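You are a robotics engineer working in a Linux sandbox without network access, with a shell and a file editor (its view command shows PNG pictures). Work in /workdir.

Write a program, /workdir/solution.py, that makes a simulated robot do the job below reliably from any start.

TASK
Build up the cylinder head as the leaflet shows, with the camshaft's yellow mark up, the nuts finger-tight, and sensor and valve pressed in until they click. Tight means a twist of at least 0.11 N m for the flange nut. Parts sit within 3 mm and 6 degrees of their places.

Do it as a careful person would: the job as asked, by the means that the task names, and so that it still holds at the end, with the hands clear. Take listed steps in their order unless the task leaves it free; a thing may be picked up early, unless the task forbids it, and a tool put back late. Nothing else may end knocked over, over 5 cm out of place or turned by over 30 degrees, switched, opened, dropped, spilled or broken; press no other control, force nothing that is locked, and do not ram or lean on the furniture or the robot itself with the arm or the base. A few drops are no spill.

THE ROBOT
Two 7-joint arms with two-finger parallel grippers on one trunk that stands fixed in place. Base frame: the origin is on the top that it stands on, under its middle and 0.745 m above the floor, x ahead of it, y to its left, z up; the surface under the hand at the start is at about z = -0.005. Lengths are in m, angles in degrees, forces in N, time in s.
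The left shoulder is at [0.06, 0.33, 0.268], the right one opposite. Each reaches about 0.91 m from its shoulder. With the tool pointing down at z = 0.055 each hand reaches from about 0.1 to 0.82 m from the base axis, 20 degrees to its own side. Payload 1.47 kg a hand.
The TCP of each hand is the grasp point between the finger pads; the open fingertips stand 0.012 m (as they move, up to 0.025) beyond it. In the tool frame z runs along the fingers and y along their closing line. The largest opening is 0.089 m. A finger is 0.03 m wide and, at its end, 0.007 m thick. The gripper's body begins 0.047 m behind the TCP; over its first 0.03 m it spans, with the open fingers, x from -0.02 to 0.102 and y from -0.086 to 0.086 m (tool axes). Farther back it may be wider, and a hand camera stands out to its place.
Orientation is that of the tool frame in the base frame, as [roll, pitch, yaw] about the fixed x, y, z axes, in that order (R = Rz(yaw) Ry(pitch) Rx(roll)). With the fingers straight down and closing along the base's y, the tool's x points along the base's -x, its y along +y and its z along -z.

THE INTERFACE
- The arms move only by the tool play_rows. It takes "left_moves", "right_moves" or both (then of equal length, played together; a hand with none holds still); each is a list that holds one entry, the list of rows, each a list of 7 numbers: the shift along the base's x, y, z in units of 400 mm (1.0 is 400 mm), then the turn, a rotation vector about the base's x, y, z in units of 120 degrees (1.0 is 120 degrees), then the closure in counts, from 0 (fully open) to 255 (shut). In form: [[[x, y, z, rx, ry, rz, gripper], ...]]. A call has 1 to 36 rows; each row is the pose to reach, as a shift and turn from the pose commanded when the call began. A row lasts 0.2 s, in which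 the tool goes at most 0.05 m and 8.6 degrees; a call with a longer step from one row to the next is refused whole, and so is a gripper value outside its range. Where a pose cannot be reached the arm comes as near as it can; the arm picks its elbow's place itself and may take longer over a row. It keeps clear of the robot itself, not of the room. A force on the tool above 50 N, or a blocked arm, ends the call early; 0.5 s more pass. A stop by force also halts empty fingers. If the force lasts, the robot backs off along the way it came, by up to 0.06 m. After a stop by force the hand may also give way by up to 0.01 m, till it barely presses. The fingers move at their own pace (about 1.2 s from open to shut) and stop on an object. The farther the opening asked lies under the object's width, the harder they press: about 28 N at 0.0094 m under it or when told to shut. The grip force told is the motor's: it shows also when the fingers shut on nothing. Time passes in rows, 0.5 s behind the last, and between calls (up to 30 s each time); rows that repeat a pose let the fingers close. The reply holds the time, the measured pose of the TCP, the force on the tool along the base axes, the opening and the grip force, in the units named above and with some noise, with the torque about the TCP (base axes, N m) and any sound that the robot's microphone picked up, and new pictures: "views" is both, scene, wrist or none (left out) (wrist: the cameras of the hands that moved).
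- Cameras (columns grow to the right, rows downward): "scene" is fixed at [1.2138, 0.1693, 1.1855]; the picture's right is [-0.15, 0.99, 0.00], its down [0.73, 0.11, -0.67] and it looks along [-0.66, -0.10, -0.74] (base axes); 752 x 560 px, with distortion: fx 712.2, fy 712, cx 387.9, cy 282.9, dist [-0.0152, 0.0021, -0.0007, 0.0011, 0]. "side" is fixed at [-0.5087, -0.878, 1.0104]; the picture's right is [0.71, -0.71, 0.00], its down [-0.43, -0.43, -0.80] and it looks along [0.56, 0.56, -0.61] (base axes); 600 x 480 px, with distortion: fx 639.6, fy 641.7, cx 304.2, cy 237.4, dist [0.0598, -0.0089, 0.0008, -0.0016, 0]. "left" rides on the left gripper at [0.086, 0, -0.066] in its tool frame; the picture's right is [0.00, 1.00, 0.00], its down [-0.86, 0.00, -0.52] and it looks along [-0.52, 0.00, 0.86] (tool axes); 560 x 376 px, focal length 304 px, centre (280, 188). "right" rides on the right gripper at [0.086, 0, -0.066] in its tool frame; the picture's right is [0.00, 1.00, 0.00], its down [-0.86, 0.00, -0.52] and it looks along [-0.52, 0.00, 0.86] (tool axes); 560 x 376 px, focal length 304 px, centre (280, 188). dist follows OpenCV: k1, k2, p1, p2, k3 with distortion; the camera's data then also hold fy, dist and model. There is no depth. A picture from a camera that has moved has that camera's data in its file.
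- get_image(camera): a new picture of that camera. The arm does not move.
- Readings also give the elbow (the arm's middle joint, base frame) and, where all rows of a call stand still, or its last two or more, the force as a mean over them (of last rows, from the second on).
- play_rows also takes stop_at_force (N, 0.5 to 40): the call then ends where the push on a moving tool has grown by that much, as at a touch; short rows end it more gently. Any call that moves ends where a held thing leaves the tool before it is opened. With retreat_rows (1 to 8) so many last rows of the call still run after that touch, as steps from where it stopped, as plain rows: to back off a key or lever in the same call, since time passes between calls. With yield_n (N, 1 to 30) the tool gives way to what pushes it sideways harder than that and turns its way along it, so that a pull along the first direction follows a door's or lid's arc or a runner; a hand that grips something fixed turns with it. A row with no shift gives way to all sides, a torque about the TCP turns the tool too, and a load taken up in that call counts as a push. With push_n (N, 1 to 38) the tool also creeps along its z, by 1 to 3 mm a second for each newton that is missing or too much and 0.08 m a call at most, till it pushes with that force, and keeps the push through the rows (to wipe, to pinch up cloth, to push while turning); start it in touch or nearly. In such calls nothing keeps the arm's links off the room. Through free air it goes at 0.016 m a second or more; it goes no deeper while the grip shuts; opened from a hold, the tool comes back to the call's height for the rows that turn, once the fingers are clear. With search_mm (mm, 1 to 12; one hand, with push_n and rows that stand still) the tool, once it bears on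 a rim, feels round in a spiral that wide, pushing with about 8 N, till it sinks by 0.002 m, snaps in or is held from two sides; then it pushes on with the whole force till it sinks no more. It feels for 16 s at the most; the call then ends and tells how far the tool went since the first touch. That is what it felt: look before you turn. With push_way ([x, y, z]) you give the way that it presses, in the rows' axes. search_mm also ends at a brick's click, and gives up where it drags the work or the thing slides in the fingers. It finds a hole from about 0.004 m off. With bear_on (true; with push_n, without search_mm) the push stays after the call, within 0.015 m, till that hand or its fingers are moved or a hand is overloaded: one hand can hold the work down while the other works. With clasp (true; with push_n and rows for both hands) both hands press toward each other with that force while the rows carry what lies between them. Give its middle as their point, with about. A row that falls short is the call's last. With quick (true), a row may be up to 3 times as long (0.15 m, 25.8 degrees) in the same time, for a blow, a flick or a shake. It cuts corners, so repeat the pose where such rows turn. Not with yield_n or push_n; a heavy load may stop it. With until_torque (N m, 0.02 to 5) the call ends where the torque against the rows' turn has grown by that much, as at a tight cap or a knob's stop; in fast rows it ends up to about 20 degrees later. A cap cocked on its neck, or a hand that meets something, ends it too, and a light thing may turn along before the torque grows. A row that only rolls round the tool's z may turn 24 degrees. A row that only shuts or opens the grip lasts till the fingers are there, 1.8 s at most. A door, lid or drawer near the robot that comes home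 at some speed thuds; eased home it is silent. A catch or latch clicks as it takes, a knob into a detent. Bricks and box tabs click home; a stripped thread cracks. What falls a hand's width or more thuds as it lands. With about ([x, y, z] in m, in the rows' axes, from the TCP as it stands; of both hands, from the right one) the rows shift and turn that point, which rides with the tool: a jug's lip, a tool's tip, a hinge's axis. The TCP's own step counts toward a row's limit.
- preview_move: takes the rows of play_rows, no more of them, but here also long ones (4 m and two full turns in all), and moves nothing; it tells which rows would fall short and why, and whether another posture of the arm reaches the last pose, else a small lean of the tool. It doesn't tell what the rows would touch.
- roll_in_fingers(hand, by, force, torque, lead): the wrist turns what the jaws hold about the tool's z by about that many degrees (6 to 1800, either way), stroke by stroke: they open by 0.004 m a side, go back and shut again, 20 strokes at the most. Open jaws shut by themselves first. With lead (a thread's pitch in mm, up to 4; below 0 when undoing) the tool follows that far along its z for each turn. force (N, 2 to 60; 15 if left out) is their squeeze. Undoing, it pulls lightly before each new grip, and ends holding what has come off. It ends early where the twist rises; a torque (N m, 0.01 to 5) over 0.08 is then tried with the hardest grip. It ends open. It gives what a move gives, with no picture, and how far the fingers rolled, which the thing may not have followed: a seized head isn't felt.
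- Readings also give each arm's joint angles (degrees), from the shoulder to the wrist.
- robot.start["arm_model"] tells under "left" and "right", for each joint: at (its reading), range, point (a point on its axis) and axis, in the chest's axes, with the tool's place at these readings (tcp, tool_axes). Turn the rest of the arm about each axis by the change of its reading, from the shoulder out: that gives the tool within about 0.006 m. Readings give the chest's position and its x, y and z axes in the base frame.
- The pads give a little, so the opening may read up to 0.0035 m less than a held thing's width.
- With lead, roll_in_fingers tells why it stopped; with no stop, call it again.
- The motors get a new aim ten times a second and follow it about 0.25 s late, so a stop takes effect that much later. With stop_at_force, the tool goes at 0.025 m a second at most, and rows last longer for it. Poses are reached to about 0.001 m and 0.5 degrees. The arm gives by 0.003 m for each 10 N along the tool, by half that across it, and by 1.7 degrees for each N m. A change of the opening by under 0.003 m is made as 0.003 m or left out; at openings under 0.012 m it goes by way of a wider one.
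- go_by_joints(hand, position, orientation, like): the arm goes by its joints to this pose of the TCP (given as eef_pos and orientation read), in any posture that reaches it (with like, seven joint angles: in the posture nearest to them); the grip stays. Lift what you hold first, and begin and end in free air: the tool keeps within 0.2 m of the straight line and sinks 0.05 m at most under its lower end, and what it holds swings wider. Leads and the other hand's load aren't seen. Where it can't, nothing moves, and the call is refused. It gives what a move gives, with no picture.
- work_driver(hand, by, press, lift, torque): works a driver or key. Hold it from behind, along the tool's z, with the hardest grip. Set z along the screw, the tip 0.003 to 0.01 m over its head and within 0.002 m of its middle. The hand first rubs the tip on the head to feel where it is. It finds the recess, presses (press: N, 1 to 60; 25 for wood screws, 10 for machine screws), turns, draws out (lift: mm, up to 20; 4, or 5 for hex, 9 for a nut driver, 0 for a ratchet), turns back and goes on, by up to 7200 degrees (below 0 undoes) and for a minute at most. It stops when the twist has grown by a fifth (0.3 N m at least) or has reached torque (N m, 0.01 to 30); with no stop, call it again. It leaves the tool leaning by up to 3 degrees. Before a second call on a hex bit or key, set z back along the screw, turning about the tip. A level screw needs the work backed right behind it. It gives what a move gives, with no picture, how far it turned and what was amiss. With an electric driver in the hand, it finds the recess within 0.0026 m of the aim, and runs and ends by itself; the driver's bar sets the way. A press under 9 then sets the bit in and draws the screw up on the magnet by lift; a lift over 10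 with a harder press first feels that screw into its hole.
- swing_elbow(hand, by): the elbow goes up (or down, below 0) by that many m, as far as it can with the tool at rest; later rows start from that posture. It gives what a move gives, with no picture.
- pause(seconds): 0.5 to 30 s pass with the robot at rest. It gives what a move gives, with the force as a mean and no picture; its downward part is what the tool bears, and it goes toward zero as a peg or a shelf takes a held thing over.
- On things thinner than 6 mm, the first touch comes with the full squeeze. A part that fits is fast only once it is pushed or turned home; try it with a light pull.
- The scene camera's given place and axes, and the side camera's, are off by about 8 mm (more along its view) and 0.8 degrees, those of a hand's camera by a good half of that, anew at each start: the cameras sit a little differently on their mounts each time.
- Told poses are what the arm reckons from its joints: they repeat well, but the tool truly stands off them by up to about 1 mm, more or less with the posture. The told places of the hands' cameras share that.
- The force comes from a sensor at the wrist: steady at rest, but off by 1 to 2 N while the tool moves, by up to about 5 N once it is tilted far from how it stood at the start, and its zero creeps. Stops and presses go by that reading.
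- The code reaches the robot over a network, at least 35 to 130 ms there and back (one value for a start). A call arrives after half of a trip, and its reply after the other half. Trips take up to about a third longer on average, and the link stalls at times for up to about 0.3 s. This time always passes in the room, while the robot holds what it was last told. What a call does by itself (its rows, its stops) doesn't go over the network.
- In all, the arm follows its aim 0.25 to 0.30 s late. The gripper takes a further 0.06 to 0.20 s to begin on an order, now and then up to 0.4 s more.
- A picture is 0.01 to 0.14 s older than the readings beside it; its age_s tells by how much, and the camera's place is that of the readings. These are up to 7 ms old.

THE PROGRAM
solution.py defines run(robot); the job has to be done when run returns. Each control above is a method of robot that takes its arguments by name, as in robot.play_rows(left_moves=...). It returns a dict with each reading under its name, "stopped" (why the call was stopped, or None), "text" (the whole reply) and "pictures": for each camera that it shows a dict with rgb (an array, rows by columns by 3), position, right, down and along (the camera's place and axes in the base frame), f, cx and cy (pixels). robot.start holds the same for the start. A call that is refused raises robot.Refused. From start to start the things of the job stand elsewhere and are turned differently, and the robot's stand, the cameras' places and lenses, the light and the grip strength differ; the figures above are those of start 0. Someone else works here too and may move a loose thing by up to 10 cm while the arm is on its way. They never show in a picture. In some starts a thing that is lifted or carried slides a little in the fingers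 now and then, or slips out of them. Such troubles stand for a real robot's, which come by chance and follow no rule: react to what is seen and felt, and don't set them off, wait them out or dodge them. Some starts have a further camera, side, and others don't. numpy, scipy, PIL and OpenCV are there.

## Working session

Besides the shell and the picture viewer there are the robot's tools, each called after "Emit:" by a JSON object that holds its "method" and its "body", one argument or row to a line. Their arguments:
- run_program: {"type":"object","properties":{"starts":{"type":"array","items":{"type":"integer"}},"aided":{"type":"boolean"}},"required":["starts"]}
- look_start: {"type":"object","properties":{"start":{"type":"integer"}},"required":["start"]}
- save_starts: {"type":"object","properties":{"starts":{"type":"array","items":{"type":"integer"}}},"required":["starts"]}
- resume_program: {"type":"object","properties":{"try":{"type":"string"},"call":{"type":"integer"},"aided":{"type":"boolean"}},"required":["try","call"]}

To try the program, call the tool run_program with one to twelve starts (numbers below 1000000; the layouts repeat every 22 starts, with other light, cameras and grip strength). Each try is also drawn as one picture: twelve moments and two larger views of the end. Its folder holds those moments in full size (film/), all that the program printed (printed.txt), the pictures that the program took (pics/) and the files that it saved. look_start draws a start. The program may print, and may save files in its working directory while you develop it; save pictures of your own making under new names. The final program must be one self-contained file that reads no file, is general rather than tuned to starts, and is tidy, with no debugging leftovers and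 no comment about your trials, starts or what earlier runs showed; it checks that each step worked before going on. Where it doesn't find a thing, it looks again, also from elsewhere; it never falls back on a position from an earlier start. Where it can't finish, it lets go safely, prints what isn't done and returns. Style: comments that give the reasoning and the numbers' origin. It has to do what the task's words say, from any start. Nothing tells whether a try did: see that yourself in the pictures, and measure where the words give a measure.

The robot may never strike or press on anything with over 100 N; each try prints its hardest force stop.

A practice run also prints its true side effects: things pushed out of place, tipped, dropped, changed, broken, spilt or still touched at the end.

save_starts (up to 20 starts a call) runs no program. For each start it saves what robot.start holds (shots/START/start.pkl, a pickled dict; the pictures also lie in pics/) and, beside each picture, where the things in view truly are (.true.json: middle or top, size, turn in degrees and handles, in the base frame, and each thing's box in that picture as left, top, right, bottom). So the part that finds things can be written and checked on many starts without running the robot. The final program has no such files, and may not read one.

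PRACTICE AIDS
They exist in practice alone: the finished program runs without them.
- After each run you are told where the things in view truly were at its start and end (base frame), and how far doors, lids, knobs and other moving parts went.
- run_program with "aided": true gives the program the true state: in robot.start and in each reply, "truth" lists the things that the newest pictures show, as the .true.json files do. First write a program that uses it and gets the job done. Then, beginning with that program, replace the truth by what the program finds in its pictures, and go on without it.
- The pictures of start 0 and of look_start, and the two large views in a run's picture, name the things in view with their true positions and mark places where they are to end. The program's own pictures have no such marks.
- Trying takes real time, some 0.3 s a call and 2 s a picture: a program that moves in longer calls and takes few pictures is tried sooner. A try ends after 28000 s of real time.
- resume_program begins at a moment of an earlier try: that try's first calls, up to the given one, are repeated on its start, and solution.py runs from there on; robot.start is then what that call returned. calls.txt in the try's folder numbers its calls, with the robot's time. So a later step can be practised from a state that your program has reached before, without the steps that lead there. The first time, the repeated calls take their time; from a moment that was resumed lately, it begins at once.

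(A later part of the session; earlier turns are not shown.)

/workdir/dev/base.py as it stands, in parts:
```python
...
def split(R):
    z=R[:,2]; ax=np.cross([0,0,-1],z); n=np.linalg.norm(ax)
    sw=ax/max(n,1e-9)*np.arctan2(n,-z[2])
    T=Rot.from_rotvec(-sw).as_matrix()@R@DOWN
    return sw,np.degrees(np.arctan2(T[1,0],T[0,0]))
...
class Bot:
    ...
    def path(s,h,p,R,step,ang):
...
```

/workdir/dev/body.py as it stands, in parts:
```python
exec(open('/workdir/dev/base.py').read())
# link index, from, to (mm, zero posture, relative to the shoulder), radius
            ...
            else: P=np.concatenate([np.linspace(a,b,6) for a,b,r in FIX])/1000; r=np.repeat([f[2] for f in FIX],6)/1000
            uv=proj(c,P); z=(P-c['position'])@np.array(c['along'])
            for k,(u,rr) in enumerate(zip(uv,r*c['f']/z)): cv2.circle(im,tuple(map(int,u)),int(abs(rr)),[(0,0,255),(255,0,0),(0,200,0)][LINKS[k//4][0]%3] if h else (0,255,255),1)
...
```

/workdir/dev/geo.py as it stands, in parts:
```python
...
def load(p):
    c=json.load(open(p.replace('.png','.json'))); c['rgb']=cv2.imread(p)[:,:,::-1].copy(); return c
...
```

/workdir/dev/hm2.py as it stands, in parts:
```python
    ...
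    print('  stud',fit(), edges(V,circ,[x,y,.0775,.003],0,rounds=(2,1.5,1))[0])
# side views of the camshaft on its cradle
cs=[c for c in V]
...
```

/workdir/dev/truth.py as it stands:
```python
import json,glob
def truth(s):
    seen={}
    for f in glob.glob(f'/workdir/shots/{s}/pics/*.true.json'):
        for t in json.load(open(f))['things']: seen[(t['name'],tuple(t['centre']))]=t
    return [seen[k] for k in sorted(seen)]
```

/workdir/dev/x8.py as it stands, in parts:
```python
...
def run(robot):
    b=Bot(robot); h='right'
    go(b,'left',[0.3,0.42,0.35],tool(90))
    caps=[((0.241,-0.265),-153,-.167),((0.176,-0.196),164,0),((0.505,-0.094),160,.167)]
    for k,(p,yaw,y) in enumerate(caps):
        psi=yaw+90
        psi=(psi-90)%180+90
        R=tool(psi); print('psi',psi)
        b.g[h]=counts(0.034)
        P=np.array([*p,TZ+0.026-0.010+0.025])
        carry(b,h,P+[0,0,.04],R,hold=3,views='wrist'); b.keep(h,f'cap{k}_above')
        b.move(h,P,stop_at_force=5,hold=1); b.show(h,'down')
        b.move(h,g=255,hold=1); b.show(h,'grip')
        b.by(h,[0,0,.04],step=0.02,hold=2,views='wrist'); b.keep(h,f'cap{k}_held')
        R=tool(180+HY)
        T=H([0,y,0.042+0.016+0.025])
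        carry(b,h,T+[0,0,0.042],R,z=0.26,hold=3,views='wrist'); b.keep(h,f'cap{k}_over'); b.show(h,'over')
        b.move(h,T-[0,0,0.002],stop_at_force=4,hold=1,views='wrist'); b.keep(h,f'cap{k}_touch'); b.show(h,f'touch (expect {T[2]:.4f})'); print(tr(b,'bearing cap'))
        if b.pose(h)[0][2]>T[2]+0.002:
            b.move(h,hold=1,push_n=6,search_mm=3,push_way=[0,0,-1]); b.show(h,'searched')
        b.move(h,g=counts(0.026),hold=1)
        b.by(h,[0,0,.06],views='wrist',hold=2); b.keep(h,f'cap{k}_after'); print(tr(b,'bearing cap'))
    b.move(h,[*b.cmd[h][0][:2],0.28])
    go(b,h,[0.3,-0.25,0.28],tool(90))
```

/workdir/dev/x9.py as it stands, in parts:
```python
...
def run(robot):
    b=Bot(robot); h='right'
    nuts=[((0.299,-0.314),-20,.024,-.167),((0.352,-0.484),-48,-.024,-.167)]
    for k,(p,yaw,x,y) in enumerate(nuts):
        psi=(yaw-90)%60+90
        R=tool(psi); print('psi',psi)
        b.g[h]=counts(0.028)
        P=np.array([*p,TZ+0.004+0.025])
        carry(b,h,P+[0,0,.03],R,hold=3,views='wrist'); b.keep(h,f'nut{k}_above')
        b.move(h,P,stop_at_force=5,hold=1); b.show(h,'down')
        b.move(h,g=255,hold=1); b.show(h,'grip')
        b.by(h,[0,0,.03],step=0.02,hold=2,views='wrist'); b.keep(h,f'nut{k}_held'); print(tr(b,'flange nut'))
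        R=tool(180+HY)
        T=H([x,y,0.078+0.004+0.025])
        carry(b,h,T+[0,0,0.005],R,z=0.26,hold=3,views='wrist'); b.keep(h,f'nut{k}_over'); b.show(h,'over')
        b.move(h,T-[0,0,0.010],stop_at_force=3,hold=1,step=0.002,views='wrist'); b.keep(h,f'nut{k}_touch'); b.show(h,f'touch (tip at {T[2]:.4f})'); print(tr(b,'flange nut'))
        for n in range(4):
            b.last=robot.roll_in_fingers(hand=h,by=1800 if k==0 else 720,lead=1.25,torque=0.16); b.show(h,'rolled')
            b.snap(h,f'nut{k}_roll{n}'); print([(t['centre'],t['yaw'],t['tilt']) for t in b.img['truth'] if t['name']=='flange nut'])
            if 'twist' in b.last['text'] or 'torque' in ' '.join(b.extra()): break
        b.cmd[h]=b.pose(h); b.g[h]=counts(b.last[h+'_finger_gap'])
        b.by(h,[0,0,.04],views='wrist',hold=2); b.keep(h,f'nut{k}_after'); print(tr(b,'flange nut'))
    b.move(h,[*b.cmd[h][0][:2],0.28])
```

View /workdir/v/m.png

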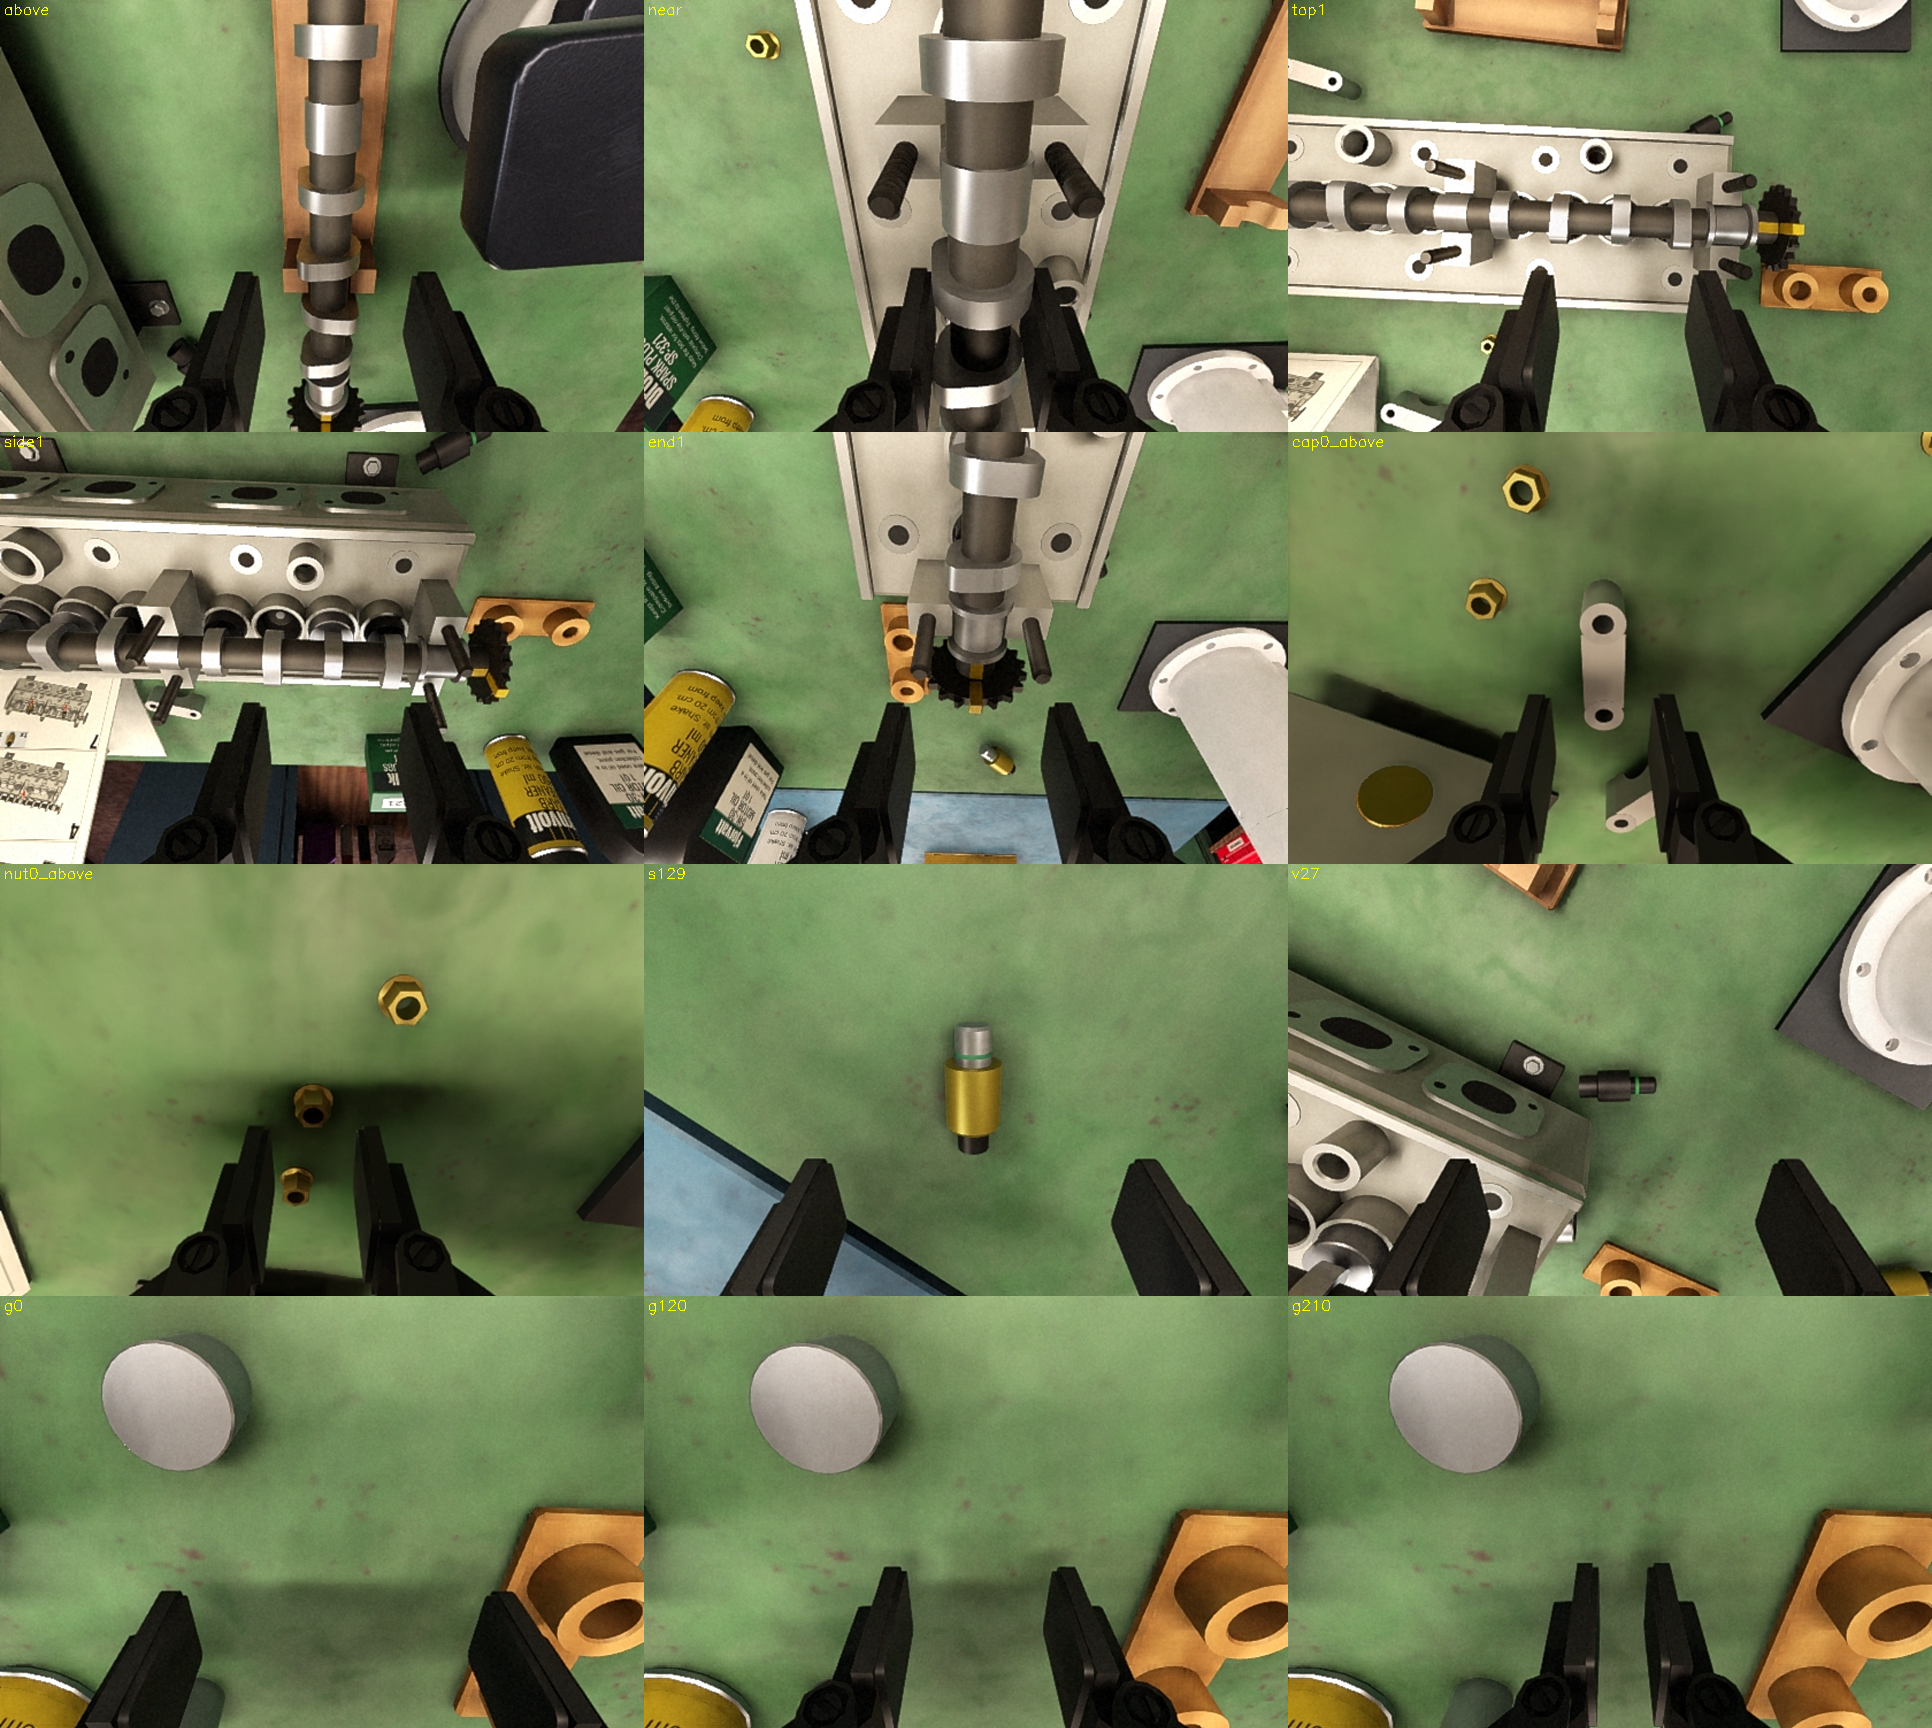

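```bash
mkdir -p /workdir/src && cd /workdir && cat > src/10_basics.py <<'E'
"""Builds up the cylinder head in the leaflet's order.

The hand cameras survey the bench and are calibrated on the head's bolt holes. Each part is then
looked at from close by, gripped in a way that is clear of everything around it, and fitted by
feel. A part that cannot be gripped as its place needs is first put down on a free spot.

Poses are 4 x 4 matrices in the base frame. Lengths are in m, those of shapes in mm.
"""
import itertools

import cv2
import numpy as np
from scipy import ndimage
from scipy.optimize import least_squares
from scipy.sparse.csgraph import dijkstra
from scipy.spatial.transform import Rotation as Rot

MM = 0.001
X, Y, UP = np.eye(3)
inverse = np.linalg.inv


class Failed(Exception):
    """An attempt did not work; the hand is free again, and another may be made."""


# ---------------------------------------------------------------------------- geometry

def length(v):
    return np.linalg.norm(v, axis=-1)


def unit(v):
    return v / np.maximum(length(v), 1e-12)[..., None]


def dot(a, b):
    return (a * b).sum(-1)


def apply(R, v):
    return (R @ np.asarray(v)[..., None])[..., 0]


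def turn(axis, angle):
    """Rotation matrices about unit axes by angles in radians; both may be stacks."""
    vectors = np.asarray(axis) * np.asarray(angle)[..., None]
    return Rot.from_rotvec(vectors.reshape(-1, 3)).as_matrix().reshape(vectors.shape + (3,))


def angle_about(axis, a, b):
    """The turn about the axis, in radians, that takes direction a nearest to direction b."""
    return np.arctan2(dot(axis, np.cross(a, b)), dot(a, b) - dot(axis, a) * dot(axis, b))


def pose(p=(0, 0, 0), R=np.eye(3)):
    T = np.eye(4)
    T[:3, :3], T[:3, 3] = R, p
    return T


def spin(axis, degrees):
    return pose(R=turn(axis, np.radians(degrees)))


def placed(T, points):
    return np.asarray(points) @ T[:3, :3].T + T[:3, 3]


def nudged(T, twist):
    """The pose shifted by twist[:3] and turned about its own origin by twist[3:]."""
    return pose(T[:3, 3] + twist[:3], Rot.from_rotvec(twist[3:]).as_matrix() @ T[:3, :3])


def degrees_apart(A, B):
    cosine = ((A[:3, :3] * B[:3, :3]).sum() - 1) / 2
    return np.degrees(np.arccos(np.clip(cosine, -1, 1)))


def pointing_down(yaw, tilt=0, roll=0):
    """A tool that points down, with its camera toward yaw; a positive tilt raises the camera."""
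    return spin(UP, yaw) @ spin(X, 180 + roll) @ spin(Y, tilt)


def heading(v):
    return np.degrees(np.arctan2(v[1], v[0]))


class Grid:
    """Square cells over the bench; rows run along x, columns along y."""

    def __init__(self, low=(-0.12, -0.80), high=(0.88, 0.80), cell=0.002):
        self.low, self.cell = np.array(low), cell
        self.shape = tuple(np.round((high - self.low) / cell).astype(int))

    def index(self, points):
        cells = np.rint((points[..., :2] - self.low) / self.cell).astype(int)
        return tuple(np.clip(cells[..., k], 0, self.shape[k] - 1) for k in (0, 1))

    def point(self, row, column):
        return self.low + self.cell * np.stack([row, column], -1)

    def cover(self, clouds):
        """The cells under the convex hulls of some clouds of points."""
        return hull_mask(self.shape, [((c[:, :2] - self.low) / self.cell)[:, ::-1] for c in clouds])


def hull_mask(shape, clouds):
    mask = np.zeros(shape, np.uint8)
    for cloud in clouds:
        corners = np.rint(np.clip(cloud, -4000, 4000) * 8).astype(np.int32)
        cv2.fillConvexPoly(mask, cv2.convexHull(corners), 1, shift=3)
    return mask > 0


def grown(mask, cells):
    disc = cv2.getStructuringElement(cv2.MORPH_ELLIPSE, (2 * cells + 1,) * 2)
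    return cv2.dilate(mask.astype(np.uint8), disc) > 0


E
cat > src/20_shapes.py <<'E'
# ---------------------------------------------------------------------------- shapes
# All sizes are in mm and were measured on the things themselves, with the hand cameras.

def ring(radius, x=0, y=0, corners=24):
    angles = np.arange(corners) * 2 * np.pi / corners
    return np.c_[x + radius * np.cos(angles), y + radius * np.sin(angles)]


def box(half_x, half_y, x=0, y=0):
    return np.array([[1, -1], [1, 1], [-1, 1], [-1, -1]]) * [half_x, half_y] + [x, y]


def wrapped(*outlines):
    return cv2.convexHull(np.concatenate(outlines).astype(np.float32))[:, 0].astype(float)


def level(outline, z):
    return np.c_[outline, np.full(len(outline), z)]


class Shape:
    """Convex prisms (outline, bottom, top) along z, and closed lines that show on their faces."""

    def __init__(self, prisms, marks=()):
        self.prisms = [(outline * MM, low * MM, high * MM) for outline, low, high in prisms]
        rims = [level(outline, z) for outline, *ends in self.prisms for z in ends]
        self.lines = rims + [mark * MM for mark in marks]
        self.clouds = [np.r_[a, b] for a, b in zip(rims[::2], rims[1::2])]
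        self.corners = np.concatenate(rims)
        self.faces = []
        for outline, low, high in self.prisms:
            normals = unit(np.cross(level(np.roll(outline, -1, 0) - outline, 0), UP))
            self.faces.append((np.r_[normals, [UP, -UP]],
                               np.r_[dot(normals[:, :2], outline), high, -low]))

    def edges(self, eye):
        """Starts and ends of all edges and contours as seen from a point in the shape's frame."""
        starts, ends = list(self.lines), [np.roll(line, -1, 0) for line in self.lines]
        for (outline, low, high), (normals, offsets) in zip(self.prisms, self.faces):
            facing = (normals @ eye > offsets)[:-2]
            sharp = dot(normals[:-2], np.roll(normals[:-2], 1, 0)) < 0.8
            upright = outline[sharp | (facing != np.roll(facing, 1))]
            starts.append(level(upright, low))
            ends.append(level(upright, high))
        return np.concatenate(starts), np.concatenate(ends)

    def hides(self, points, eye):
        """Which lines of sight pass through the shape, deeper than a skin of 0.15 mm."""
        hidden = np.zeros(len(points), bool)
        for normals, offsets in self.faces:
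            rate = (eye - points) @ normals.T + 1e-12
            crossing = (offsets - 0.15 * MM - points @ normals.T) / rate
            enters = np.where(rate < 0, crossing, 0).max(1, initial=0)
            hidden |= enters < np.where(rate > 0, crossing, 1).min(1, initial=1)
        return hidden


class Thing:
    """A shape at a pose."""

    def __init__(self, shape, T):
        self.shape, self.T = shape, T

    @property
    def at(self):
        return self.T[:3, 3]

    def clouds(self):
        return [placed(self.T, cloud) for cloud in self.shape.clouds]

    def hides(self, points, eye):
        back = inverse(self.T)
        return self.shape.hides(placed(back, points), placed(back, eye))


# The head's frame: origin in the middle of its deck, x away from the robot, y along the camshaft.
DECK = 98.5
BOLT_HOLES = np.array([(x, y, 0) for x in (-42, 42) for y in (-145, -45, 45, 145)])
INLET_BORES, EXHAUST_BORES = (101, 65, -65, -101), (137, 30, -30, -137)
BEARINGS = (0, 167, -167)
STUDS = [(x, y) for y in BEARINGS for x in (-24, 24)]
SENSOR_BOSS, VALVE_BOSS = (-44, -83), (-44, 83)
HEAD_BULK = [(box(67, 184), -DECK, 0)] + [(box(33, 9, 0, y), 0, 42) for y in BEARINGS]
HEAD = Shape(
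    HEAD_BULK + [(ring(3.9, x, y, 12), 42, 78) for x, y in STUDS]
    + [(ring(18, 0, y), 0, 14) for y in INLET_BORES]
    + [(ring(16.2, 0, y), 0, 14) for y in EXHAUST_BORES]
    + [(ring(13.5, *SENSOR_BOSS), 0, 18), (ring(10.5, *VALVE_BOSS), 0, 18)],
    [level(ring(radius, x, y), 0) for x, y, _ in BOLT_HOLES for radius in (5.2, 10)])

# The robot's feet: each arm's flange and column, and the camera post's base and bracket.
STAND = Thing(Shape([(ring(radius, 60, y), -10, top) for y in (330, -330)
                     for radius, top in ((63, 12), (46, 240))]
                    + [(ring(55), -10, 60), (box(90, 27, -15), 60, 105)]), pose())


class Kind(Shape):
    """A kind of part. Its frame has z up, as it is fitted, and the origin on its axis.

    rests: the ways it can lie on the bench, each a turn about x and the origin's height.
    """

    def __init__(self, name, prisms, marks=(), rests=(), brass=False):
        super().__init__(prisms, marks)
        self.name, self.brass = name, brass
        self.rests = [pose(height * MM * UP) @ spin(X, angle) for angle, height in rests]


def tappet(name, radius):
    """A bucket, open below."""
    return Kind(name, [(ring(radius), -13, 13)], [level(ring(radius - 2), -13)],
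                [(0, 13), (180, 13), (90, radius)])


def cap_arch(y):
    angles = np.linspace(0, np.pi, 13)
    return np.c_[12 * np.cos(angles), np.full(13, y), 12 * np.sin(angles) - 13]


def lobe(z, phase):
    nose = 12 * np.cos(np.radians(phase)), 12 * np.sin(np.radians(phase))
    return wrapped(ring(15), ring(8, *nose)), z - 5.5, z + 5.5


INLET, EXHAUST = tappet('inlet tappet', 15), tappet('exhaust tappet', 13)
CAP = Kind('bearing cap', [(wrapped(ring(9, -24), ring(9, 24)), -13, 13)],
           [level(ring(4.6, x), z) for x in (-24, 24) for z in (-13, 13)]
           + [cap_arch(-9), cap_arch(9)], [(0, 13), (180, 13), (90, 9)])
NUT = Kind('flange nut', [(ring(8.5), -6, -4), (ring(7.5, corners=6), -4, 6)],
           [level(ring(4.2), z) for z in (-6, 6)], [(0, 6), (180, 6), (101, 7.5)], brass=True)
SENSOR = Kind('sensor', [(ring(8.2), -34.7, -17.3), (ring(13.5), -17.3, 17.3),
                         (ring(7.7), 17.3, 30)], rests=[(90, 13.5)], brass=True)
VALVE = Kind('valve', [(ring(5.9), -29, -11.1), (ring(10.7), -11.1, 11.1),
                       (ring(7.6), 11.1, 23.6)], rests=[(90, 10.7)])
# The camshaft's z runs from the middle journal to the sprocket, and its y toward the yellow mark.
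LOBES = {-137: 0, -101: 0, -65: 0, -30: 0, 30: 0, 65: 0, 101: 0, 137: 0}
CAMSHAFT = Kind('camshaft', [(ring(10), -182, 195), (ring(25.5), 195, 201),
                             (ring(14), 154, 156), (ring(14), 178, 180)]
                + [(ring(11), z - 10, z + 10) for z in BEARINGS]
                + [lobe(z, phase) for z, phase in LOBES.items()])


E
cat > src/30_vision.py <<'E'
# ---------------------------------------------------------------------------- pictures

class Camera:
    """What is learnt about a hand's camera: its error on the mount, and how it renders colours."""

    def __init__(self):
        self.mount = np.zeros(6)
        self.grey = np.zeros(3)
        self.bench = np.zeros(3)


class View:
    """A picture as three log channels: brightness, green against red, and red against blue."""

    def __init__(self, picture, camera, tool, gap):
        self.camera = camera
        axes = np.array([picture[k] for k in ('right', 'down', 'along')]).T
        self.told = pose(picture['position'], Rot.from_matrix(axes).as_matrix())
        self.lens = np.array([[picture['f'], 0, picture['cx']], [0, picture['f'], picture['cy']], UP])
        # The 10 grey levels keep the grain of dark pixels from swamping their colour.
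        red, green, blue = cv2.split(np.log(picture['rgb'].astype(np.float32) + 10))
        self.colour = cv2.merge([(red + green + blue) / 3, green - red, red - blue])
        self.size = np.array(red.shape[::-1])
        self.fingers = grown(self.outline([Thing(jaws(gap), tool)]), 5)

    @property
    def T(self):
        return self.told @ nudged(np.eye(4), self.camera.mount)

    @property
    def eye(self):
        return self.T[:3, 3]

    def project(self, points):
        seen = placed(inverse(self.T), points) @ self.lens.T
        return seen[..., :2] / np.maximum(seen[..., 2:], 1e-3)

    def outline(self, things):
        clouds = [self.project(cloud) for thing in things for cloud in thing.clouds()]
        return hull_mask(self.size[::-1], clouds)

    def sees(self, points, things=()):
        pixels = self.project(points)
        column, row = np.clip(np.rint(pixels), 0, self.size - 1).astype(int).T
        seen = ((pixels > 3) & (pixels < self.size - 4)).all(1) & ~self.fingers[row, column]
        for thing in things:
            seen[seen] = ~thing.hides(points[seen], self.eye)
        return seen

    def sample(self, pixels):
        return cv2.remap(self.colour, pixels.astype(np.float32), None, cv2.INTER_LINEAR,
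                         borderMode=cv2.BORDER_REPLICATE)

    def flatten(self, image, grid, z):
        """The image as it would lie on the level plane at height z."""
        plane = np.c_[grid.cell * Y, grid.cell * X, [*grid.low, z] - self.eye]
        return cv2.warpPerspective(image, self.lens @ self.T[:3, :3].T @ plane, grid.shape[::-1],
                                   flags=cv2.INTER_LINEAR | cv2.WARP_INVERSE_MAP)

    def shadow(self, things, grid, z):
        """The cells of the level plane at height z that lie behind the things."""
        eye, cast = self.eye, []
        for cloud in (cloud for thing in things for cloud in thing.clouds()):
            if cloud[:, 2].max() > z:
                drop = eye[2] - np.clip(cloud[:, 2:], z, eye[2] - 0.01)
                cast.append(eye + (cloud - eye) * (eye[2] - z) / drop)
        return grid.cover(cast)


def find_head(views):
    """The head's pose to a few mm: a light deck with a row of dark bores, between its bolt holes."""
    grid, z = Grid(cell=0.003), (DECK - 5) * MM
    total, count = np.zeros(grid.shape, np.float32), np.full(grid.shape, 1e-3, np.float32)
    for view in views:
        usable = (~view.fingers).astype(np.float32)
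        light = view.colour[..., 0] - np.median(view.colour[..., 0])
        total += view.flatten(light * usable, grid, z)
        count += view.flatten(usable, grid, z)
    patch = Grid((-0.06, -0.165), (0.06, 0.165), grid.cell)
    dark = Shape([(ring(13, 0, y), 0, 0) for y in INLET_BORES + EXHAUST_BORES]
                 + [(ring(6, x, y), 0, 0) for x, y in [*BOLT_HOLES[:, :2], SENSOR_BOSS, VALVE_BOSS]])
    matches = []
    for yaw in range(-30, 31):
        pattern = np.float32(~patch.cover(Thing(dark, spin(UP, yaw)).clouds()))
        score = cv2.matchTemplate(total / count, cv2.blur(pattern, (3, 3)), cv2.TM_CCOEFF)
        corner = grid.point(*np.unravel_index(score.argmax(), score.shape))
        matches.append((score.max(), yaw, *(corner - patch.low)))
    _, yaw, x, y = max(matches)
    return Thing(HEAD, pose((x, y, z)) @ spin(UP, yaw))


def bolt_hole(view, expected, reach):
    """The pixel at the middle of a dark bolt hole within reach of a point, or None."""
    half = 0.008 + reach
    grid = Grid(expected[:2] - half, expected[:2] + half, 0.0004)
    radius = np.hypot(*np.mgrid[-20:21, -20:21]) * grid.cell
    pattern = np.clip((radius - 0.005) / 0.001, -1, 1).astype(np.float32)
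    flat = view.flatten(view.colour, grid, expected[2])[..., 0]
    score = cv2.matchTemplate(np.exp(flat), pattern, cv2.TM_CCOEFF_NORMED,
                              mask=np.float32(radius < 0.008))
    score = np.nan_to_num(score, posinf=0, neginf=0)
    i, j = np.unravel_index(score.argmax(), score.shape)
    if not 0.8 < score[i, j] < 1 or min(i, j) == 0 or max(i, j) == len(score) - 1:
        return None
    between = [(a - c) / (2 * (a - 2 * b + c))
               for a, b, c in (score[i - 1:i + 2, j], score[i, j - 1:j + 2])]
    return view.project([*grid.point(i + 20 + between[0], j + 20 + between[1]), expected[2]])


def bolt_holes(view, head, reach, others=()):
    """The bolt holes that a picture shows: their places on the head, and their pixels."""
    holes = BOLT_HOLES * MM
    holes = holes[view.sees(placed(head.T, holes), [head, STAND, *others])]
    found = [(hole, bolt_hole(view, placed(head.T, hole), reach)) for hole in holes]
    found = [(hole, pixel) for hole, pixel in found if pixel is not None]
    return [np.array([pair[k] for pair in found]).reshape(-1, 3 - k) for k in (0, 1)]


def calibrate(views, head, reaches):
    """Fits the head's pose and the cameras' mounts to the bolt holes; returns the misses in px."""
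    cameras = list(dict.fromkeys(view.camera for view in views))
    for reach in reaches:
        start = head.T
        seen = [(view, *bolt_holes(view, head, reach)) for view in views]
        seen = [entry for entry in seen if len(entry[1])]

        def misses(x):
            head.T = nudged(start, [*x[:3], 0, 0, x[3]])
            for camera, mount in zip(cameras, x[4:].reshape(-1, 6)):
                camera.mount = mount
            # Mounts are off by about 4 mm and 0.5 degrees; that much counts as 0.2 px.
            prior = x[4:].reshape(-1, 6) * np.repeat([50, 22], 3)
            return np.concatenate([(view.project(placed(head.T, holes)) - pixels).ravel()
                                   for view, holes, pixels in seen] + [prior.ravel()])

        guess = np.concatenate([np.zeros(4)] + [camera.mount for camera in cameras])
        left = misses(least_squares(misses, guess, loss='soft_l1', f_scale=0.5, x_scale=MM).x)
    return length(left[:-6 * len(cameras)].reshape(-1, 2))


E
cat > src/25_hand.py <<'E'
FULL_GAP = 0.0887
CAMERA_AT = np.array([0.086, 0, -0.066])


def fingertip(gap):
    """How far the fingertips stand beyond the TCP: each finger swings on a 55 mm link."""
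    return np.sqrt(0.055**2 - (gap / 2 - 0.009)**2) - 0.030


def jaws(gap):
    """Both fingers with their linkage, in the tool's frame."""
    inner, tip = gap / 2 / MM, fingertip(gap) / MM
    # Half the width, then from and to beyond the pad's face, then from and to behind the tip.
    blocks = ((15.5, 0, 7, 0, 9), (15.5, 0, 13, 9, 39), (10, 2, 22, 39, 50), (10, 0, 33, 50, 66),
              (8, 0, 41, 66, 76), (8, 0, 46, 76, 100))
    return Shape([(box(half, (far - near) / 2, 0, side * (inner + (far + near) / 2)),
                   tip - back, tip - front)
                  for half, near, far, front, back in blocks for side in (1, -1)])


E
cat > dev/lib.py <<'E'
import glob,json,pickle,sys,time
for _f in sorted(glob.glob('/workdir/src/[0-9]*.py')): exec(compile(open(_f).read(),_f,'exec'))
sys.path.insert(0,'/workdir/dev')
from truth import truth
np.set_printoptions(precision=4,suppress=True,linewidth=170)
cv2.setNumThreads(1)
def load_view(f,cams):
    c=json.load(open(f[:-4]+'.json')); c['rgb']=cv2.imread(f)[:,:,::-1]; h=c['hand']
    T=pose(c[h+'_pos'],Rot.from_euler('xyz',c[h+'_ori'],degrees=True).as_matrix())
    v=View(c,cams[h],T,c[h+'_gap']); v.rgb=c['rgb']; v.name=f; v.hand=h; v.tool=T; return v
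def load_survey(s,cams=None):
    cams=cams or {h:Camera() for h in('left','right')}
    return [load_view(f,cams) for f in sorted(glob.glob(f'/workdir/survey/{s}/v*.png'))],cams
def table_z(s): return np.mean([t['centre'][2]-.013 for t in truth(s) if 'tappet' in t['name']])
def draw(view,things,others=(),scale=3,crop=None,colour=(0,0,255)):
    im=cv2.resize(view.rgb[:,:,::-1],None,fx=scale,fy=scale,interpolation=cv2.INTER_CUBIC)
    for t in things:
        a,b=t.shape.edges(placed(inverse(t.T),view.eye)); a,b=placed(t.T,a),placed(t.T,b)
        n=np.maximum(1,(length(view.project(a)-view.project(b))*scale/5).clip(0,300)).astype(int)
        P=np.concatenate([np.linspace(x,y,k,endpoint=False) for x,y,k in zip(a,b,n)])
        for u in view.project(P[view.sees(P,[t,*others])]): 
            x,y=np.rint((u+.5)*scale-.5).astype(int); im[y,x]=colour
    if crop:
        u=np.rint(view.project(things[0].at)*scale).astype(int); c=crop*scale
        im=cv2.getRectSubPix(im,(2*c,2*c),(float(u[0]),float(u[1])))
    return im
def sheet(ims,cols,out='v/m.png'):
    h=max(i.shape[0] for i in ims);w=max(i.shape[1] for i in ims); M=np.zeros((-(-len(ims)//cols)*h,cols*w,3),np.uint8)
    for k,i in enumerate(ims): M[k//cols*h:k//cols*h+i.shape[0],k%cols*w:k%cols*w+i.shape[1]]=i if i.ndim==3 else i[...,None]
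    cv2.imwrite('/workdir/'+out,M)
E
cat > dev/t2.py <<'E'
exec(open('dev/lib.py').read())
out={}
for s in range(22):
    V,cams=load_survey(s); t=time.time()
    head=find_head(V); a=head.at.copy(); y=heading(head.T[:3,0]); t1=time.time()
    m=calibrate(V,head,(.014,.005,.003))
    print(s,head.at,round(heading(head.T[:3,0]),1),'d',((a-head.at)*1000).round(),round(y-heading(head.T[:3,0]),1),'deck',round((head.at[2]-table_z(s))*1000,1),len(m),np.percentile(m,[50,90]).round(2),round(t1-t,1),round(time.time()-t1,1),[t['tilt'] for t in truth(s) if 'cams' in t['name']])
    out[s]=(head.T,{h:c.mount for h,c in cams.items()})
pickle.dump(out,open('dev/cal.pkl','wb'))
E
python dev/t2.py
```

```text
0 [ 0.308  -0.0039  0.0927] -2.5 d [-2.  2.  1.] -0.5 deck 97.7 51 [0.18 0.31] 0.2 0.4 [0]
1 [0.3733 0.0672 0.0913] -6.4 d [ 2. -0.  2.] 0.4 deck 99.3 63 [0.16 0.3 ] 0.2 0.5 [4]
2 [0.4087 0.1007 0.0919] 0.2 d [-1. -1.  2.] 0.8 deck 99.9 62 [0.17 0.5 ] 0.2 0.5 [4]
3 [0.3445 0.0352 0.0938] -1.9 d [ 1. -1. -0.] -0.1 deck 98.8 60 [0.11 0.23] 0.2 0.4 [0]
4 [0.3871 0.0857 0.0975] -0.9 d [-0. -1. -4.] -0.1 deck 100.5 64 [0.22 0.41] 0.2 0.5 [0]
5 [0.37   0.053  0.0923] -4.3 d [ 2. -1.  1.] 0.3 deck 98.3 63 [0.23 0.43] 0.2 0.5 [1]
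6 [ 0.3886 -0.0519  0.0979] 2.3 d [ 1. -1. -4.] 0.7 deck 97.9 66 [0.28 0.69] 0.2 0.5 [0]
7 [ 0.3751 -0.0624  0.0925] 2.9 d [-0. -3.  1.] 0.1 deck 98.5 64 [0.14 0.28] 0.2 0.5 [0]
8 [0.3709 0.0935 0.0914] 5.3 d [ 1. -2.  2.] 0.7 deck 98.4 66 [0.31 0.66] 0.2 0.5 [0]
9 [0.3798 0.0838 0.0993] -1.6 d [ 1.  1. -6.] -0.4 deck 99.3 62 [0.21 0.43] 0.2 0.5 [0]
10 [0.3992 0.1724 0.093 ] -6.1 d [ 3. -3.  1.] 0.1 deck 99.0 54 [0.16 0.31] 0.2 0.4 [4]
11 [ 0.4062 -0.1408  0.0977] 6.9 d [  5. -11.  -4.] 1.1 deck 99.7 53 [0.16 0.45] 0.2 0.5 [4]
12 [ 0.3874 -0.0255  0.0946] -2.7 d [-0. -0. -1.] 0.7 deck 99.6 67 [0.19 0.34] 0.2 0.5 [4]
13 [ 0.3741 -0.0292  0.0957] 1.4 d [ 1. -3. -2.] 0.6 deck 98.7 70 [0.17 0.29] 0.2 0.5 [4]
14 [0.4002 0.1144 0.0909] 3.7 d [ 2. -2.  3.] -0.7 deck 98.9 64 [0.15 0.4 ] 0.2 0.5 [0]
15 [ 0.3588 -0.0656  0.0955] 1.0 d [ 1. -8. -2.] -2.0 deck 99.5 61 [0.34 0.71] 0.2 0.5 [4]
16 [0.3805 0.1476 0.0894] -5.0 d [1. 0. 4.] -1.0 deck 98.4 60 [0.23 0.39] 0.2 0.5 [4]
17 [0.3217 0.0041 0.0987] -1.1 d [-1. -3. -5.] -0.9 deck 100.7 54 [0.23 0.57] 0.2 0.4 [0]
18 [0.4001 0.022  0.0919] 1.5 d [ 2. -3.  2.] 0.5 deck 98.9 67 [0.25 0.43] 0.2 0.5 [0]
19 [ 0.373  -0.1117  0.0969] -0.4 d [ 2. -1. -3.] -0.6 deck 100.9 62 [0.26 0.8 ] 0.2 0.5 [4]
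20 [0.3651 0.1477 0.089 ] -1.2 d [1. 0. 5.] 0.2 deck 99.0 61 [0.1  0.23] 0.2 0.5 [4]
21 [0.3406 0.0872 0.0918] 4.7 d [-2.  1.  2.] 0.3 deck 98.8 58 [0.14 0.31] 0.2 0.4 [0]
```

```bash
cd /workdir && cat > src/35_fit.py <<'E'
class EdgeScan:
    """A thing's edges as one picture should show them, and the edges that it does show nearby."""

    STEP = 0.5

    def __init__(self, thing, view, twists, others):
        edges = thing.shape.edges(placed(inverse(thing.T), view.eye))
        start, end = (placed(thing.T, points) for points in edges)
        span = view.project(end) - view.project(start)
        pieces = np.clip(np.ceil(length(span) / 4), 1, 80).astype(int)
        edge = np.repeat(np.arange(len(span)), pieces)
        share = np.concatenate([(np.arange(n) + 0.5) / n for n in pieces])
        points = start[edge] + share[:, None] * (end - start)[edge]
        seen = view.sees(points, [thing, *others])
        points, edge = points[seen], edge[seen]
        self.weight = (length(span) / pieces)[edge]
        if len(points):
            pixels, along = view.project(points), unit(span[edge])
            across = along[:, ::-1] * [1, -1]
            self.rates = np.array([
                dot(view.project(points + t[:3] + np.cross(t[3:], points - thing.at)) - pixels, across)
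                for t in twists])
            self.half = int(min(1.2 * length(self.rates.T).max() + 4, 60) / self.STEP)
            self.peaks = self.scan(view, pixels, along, across)

    def scan(self, view, pixels, along, across):
        """Edge strength, 0 to 1, across each sample; zero except where the change is steepest."""
        offsets = self.STEP * np.arange(-self.half, self.half + 1)
        lines = pixels[:, None] + offsets[:, None] * across[:, None]
        # Shadows change brightness but not colour, so colour counts for more.
        before, on, after = (view.sample(lines + side * along[:, None]) * np.float32([1, 2, 1])
                             for side in (-1.2, 0, 1.2))
        slope = length(ndimage.gaussian_filter1d(before + on + after, 1.6, 1, 1)) / 3 / self.STEP
        askew = length(ndimage.gaussian_filter1d(after - before, 1.6, 1)) / 2.4
        strength = np.maximum(slope**2 - 2 * askew**2, 0)
        return (slope == ndimage.maximum_filter1d(slope, 3, 1)) * strength / (strength + 0.04**2)

    def blur(self, pixels):
        reach = int(3 * pixels / self.STEP)
        falloff = -0.5 * (np.arange(-reach, reach + 1) * self.STEP / pixels)**2
        self.ridges = np.exp(ndimage.grey_dilation(np.log(self.peaks + 1e-4), structure=falloff[None]))

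    def matched(self, amounts):
        """The length of edge, in px, that is borne out after so much of each twist."""
        place = np.clip(amounts @ self.rates / self.STEP + self.half, 0, 2 * self.half - 0.01)
        low, rows = place.astype(int), np.arange(len(self.weight))
        below, above = self.ridges[rows, low], self.ridges[rows, low + 1]
        return (below + (above - below) * (place - low)) @ self.weight


def freedom(shift=0.0, rise=0.0, turns=()):
    """Twists for a fit: a level shift, a change of height, and turns as (axis, degrees)."""
    twists = [np.r_[size * way, 0, 0, 0] for size, way in ((shift, X), (shift, Y), (rise, UP)) if size]
    return np.array(twists + [np.r_[0, 0, 0, np.radians(size) * axis] for axis, size in turns])


def fit(thing, views, twists, others=()):
    """Moves a thing, within the twists, onto its edges in the pictures.

    Returns the share of its visible edges that the pictures bear out, and their length in px.
    """
    random = np.random.default_rng(0)
    for scale, sharpness, tries in ((1, 1.6, 400), (0.4, 1.0, 150), (0.15, 0.7, 50)):
        scans = [EdgeScan(thing, view, twists * scale, others) for view in views]
        scans = [scan for scan in scans if len(scan.weight)]
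        if not scans:
            return 0, 0
        for scan in scans:
            scan.blur(sharpness)
        best = np.zeros(len(twists))
        for spread, count in ((1, tries), (0.4, 50), (0.2, 40), (0.08, 30)):
            amounts = np.r_[[best], best + random.uniform(-spread, spread, (count, len(twists)))]
            matched = sum(scan.matched(amounts) for scan in scans)
            best = amounts[matched.argmax()]
        thing.T = nudged(thing.T, best @ twists * scale)
    visible = sum(scan.weight.sum() for scan in scans)
    return matched.max() / visible, visible


E
cat > dev/t3.py <<'E'
exec(open('dev/lib.py').read())
E,ctr,yaw=pickle.load(open('dev/ba0.pkl','rb'))
cams={h:Camera() for h in E}
for h in E: cams[h].mount=E[h]
head=Thing(HEAD,pose(ctr)@spin(UP,np.degrees(yaw)))
K={k.name:k for k in (INLET,EXHAUST,CAP,NUT)}
parts=[Thing(K[t['name']],pose(t['centre'])@spin(UP,t['yaw']+(90 if 'cap' in t['name'] else 0))) for t in truth(0) if t['name'] in K]
def near(v,uv,kind):
    return min((p for p in parts if p.shape is kind),key=lambda p:length(v.project(p.at)-uv))
def on(v,uv,z):
    d=v.T[:3,:3]@inverse(v.lens)@[*uv,1]; return v.eye+d*(z-v.eye[2])/d[2]
ims=[]
for f,uv,k,y in (('005_start0/g0',(150,95),INLET,0),('012_start0/cap0_above',(274,200),CAP,0),('012_start0/cap0_above',(172,143),NUT,0),('012_start0/cap0_above',(205,48),NUT,0),('013_start0/nut0_above',(272,210),NUT,0),('013_start0/nut0_above',(350,118),NUT,0),('014_start0/s129',(286,203),SENSOR,129+180+270),('014_start0/v27',(284,192),VALVE,117+270)):
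    v=load_view(f'runs/{f}.png',cams)
    if k is CAP: p=Thing(k,near(v,uv,k).T)
    else: p=Thing(k,pose(on(v,uv,-.005+k.rests[0][2,3])*[1,1,0]-[0,0,.005])@spin(UP,y)@k.rests[0])
    a=p.at.copy(); t=time.time()
    r=fit(p,[v],freedom(.004,0,[(UP,30 if k is NUT else 10)]),[head]); print(k.name,r,(p.at-a)*1000,round(time.time()-t,3))
    ims.append(draw(v,[p],[head],3,75) if k is not NUT else draw(v,[p],[head],7,32))
sheet(ims,4)
E
python dev/t3.py
```

```text
inlet tappet (np.float64(0.3919579972564823), np.float64(567.4531039979306)) [-4.1593 -1.7813  0.    ] 0.01
bearing cap (np.float64(0.6307741771448298), np.float64(471.9139277785041)) [-0.3812 -0.9553  0.    ] 0.01
flange nut (np.float64(0.6724873068464571), np.float64(337.39648733043657)) [-0.0446  1.8335  0.    ] 0.008
flange nut (np.float64(0.6520638850986192), np.float64(419.77602136212215)) [-0.5841  0.895   0.    ] 0.01
flange nut (np.float64(0.6828710530430915), np.float64(343.60967095256314)) [-0.0898  0.5671  0.    ] 0.009
flange nut (np.float64(0.7099523541694691), np.float64(421.42343457893253)) [-0.6476  0.8193  0.    ] 0.01
sensor (np.float64(0.428258617743122), np.float64(470.8908277226408)) [ 0.6318 -0.3274  0.    ] 0.01
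valve (np.float64(0.6950663954030916), np.float64(231.8484516892866)) [ 0.8138 -0.5419  0.    ] 0.007
```

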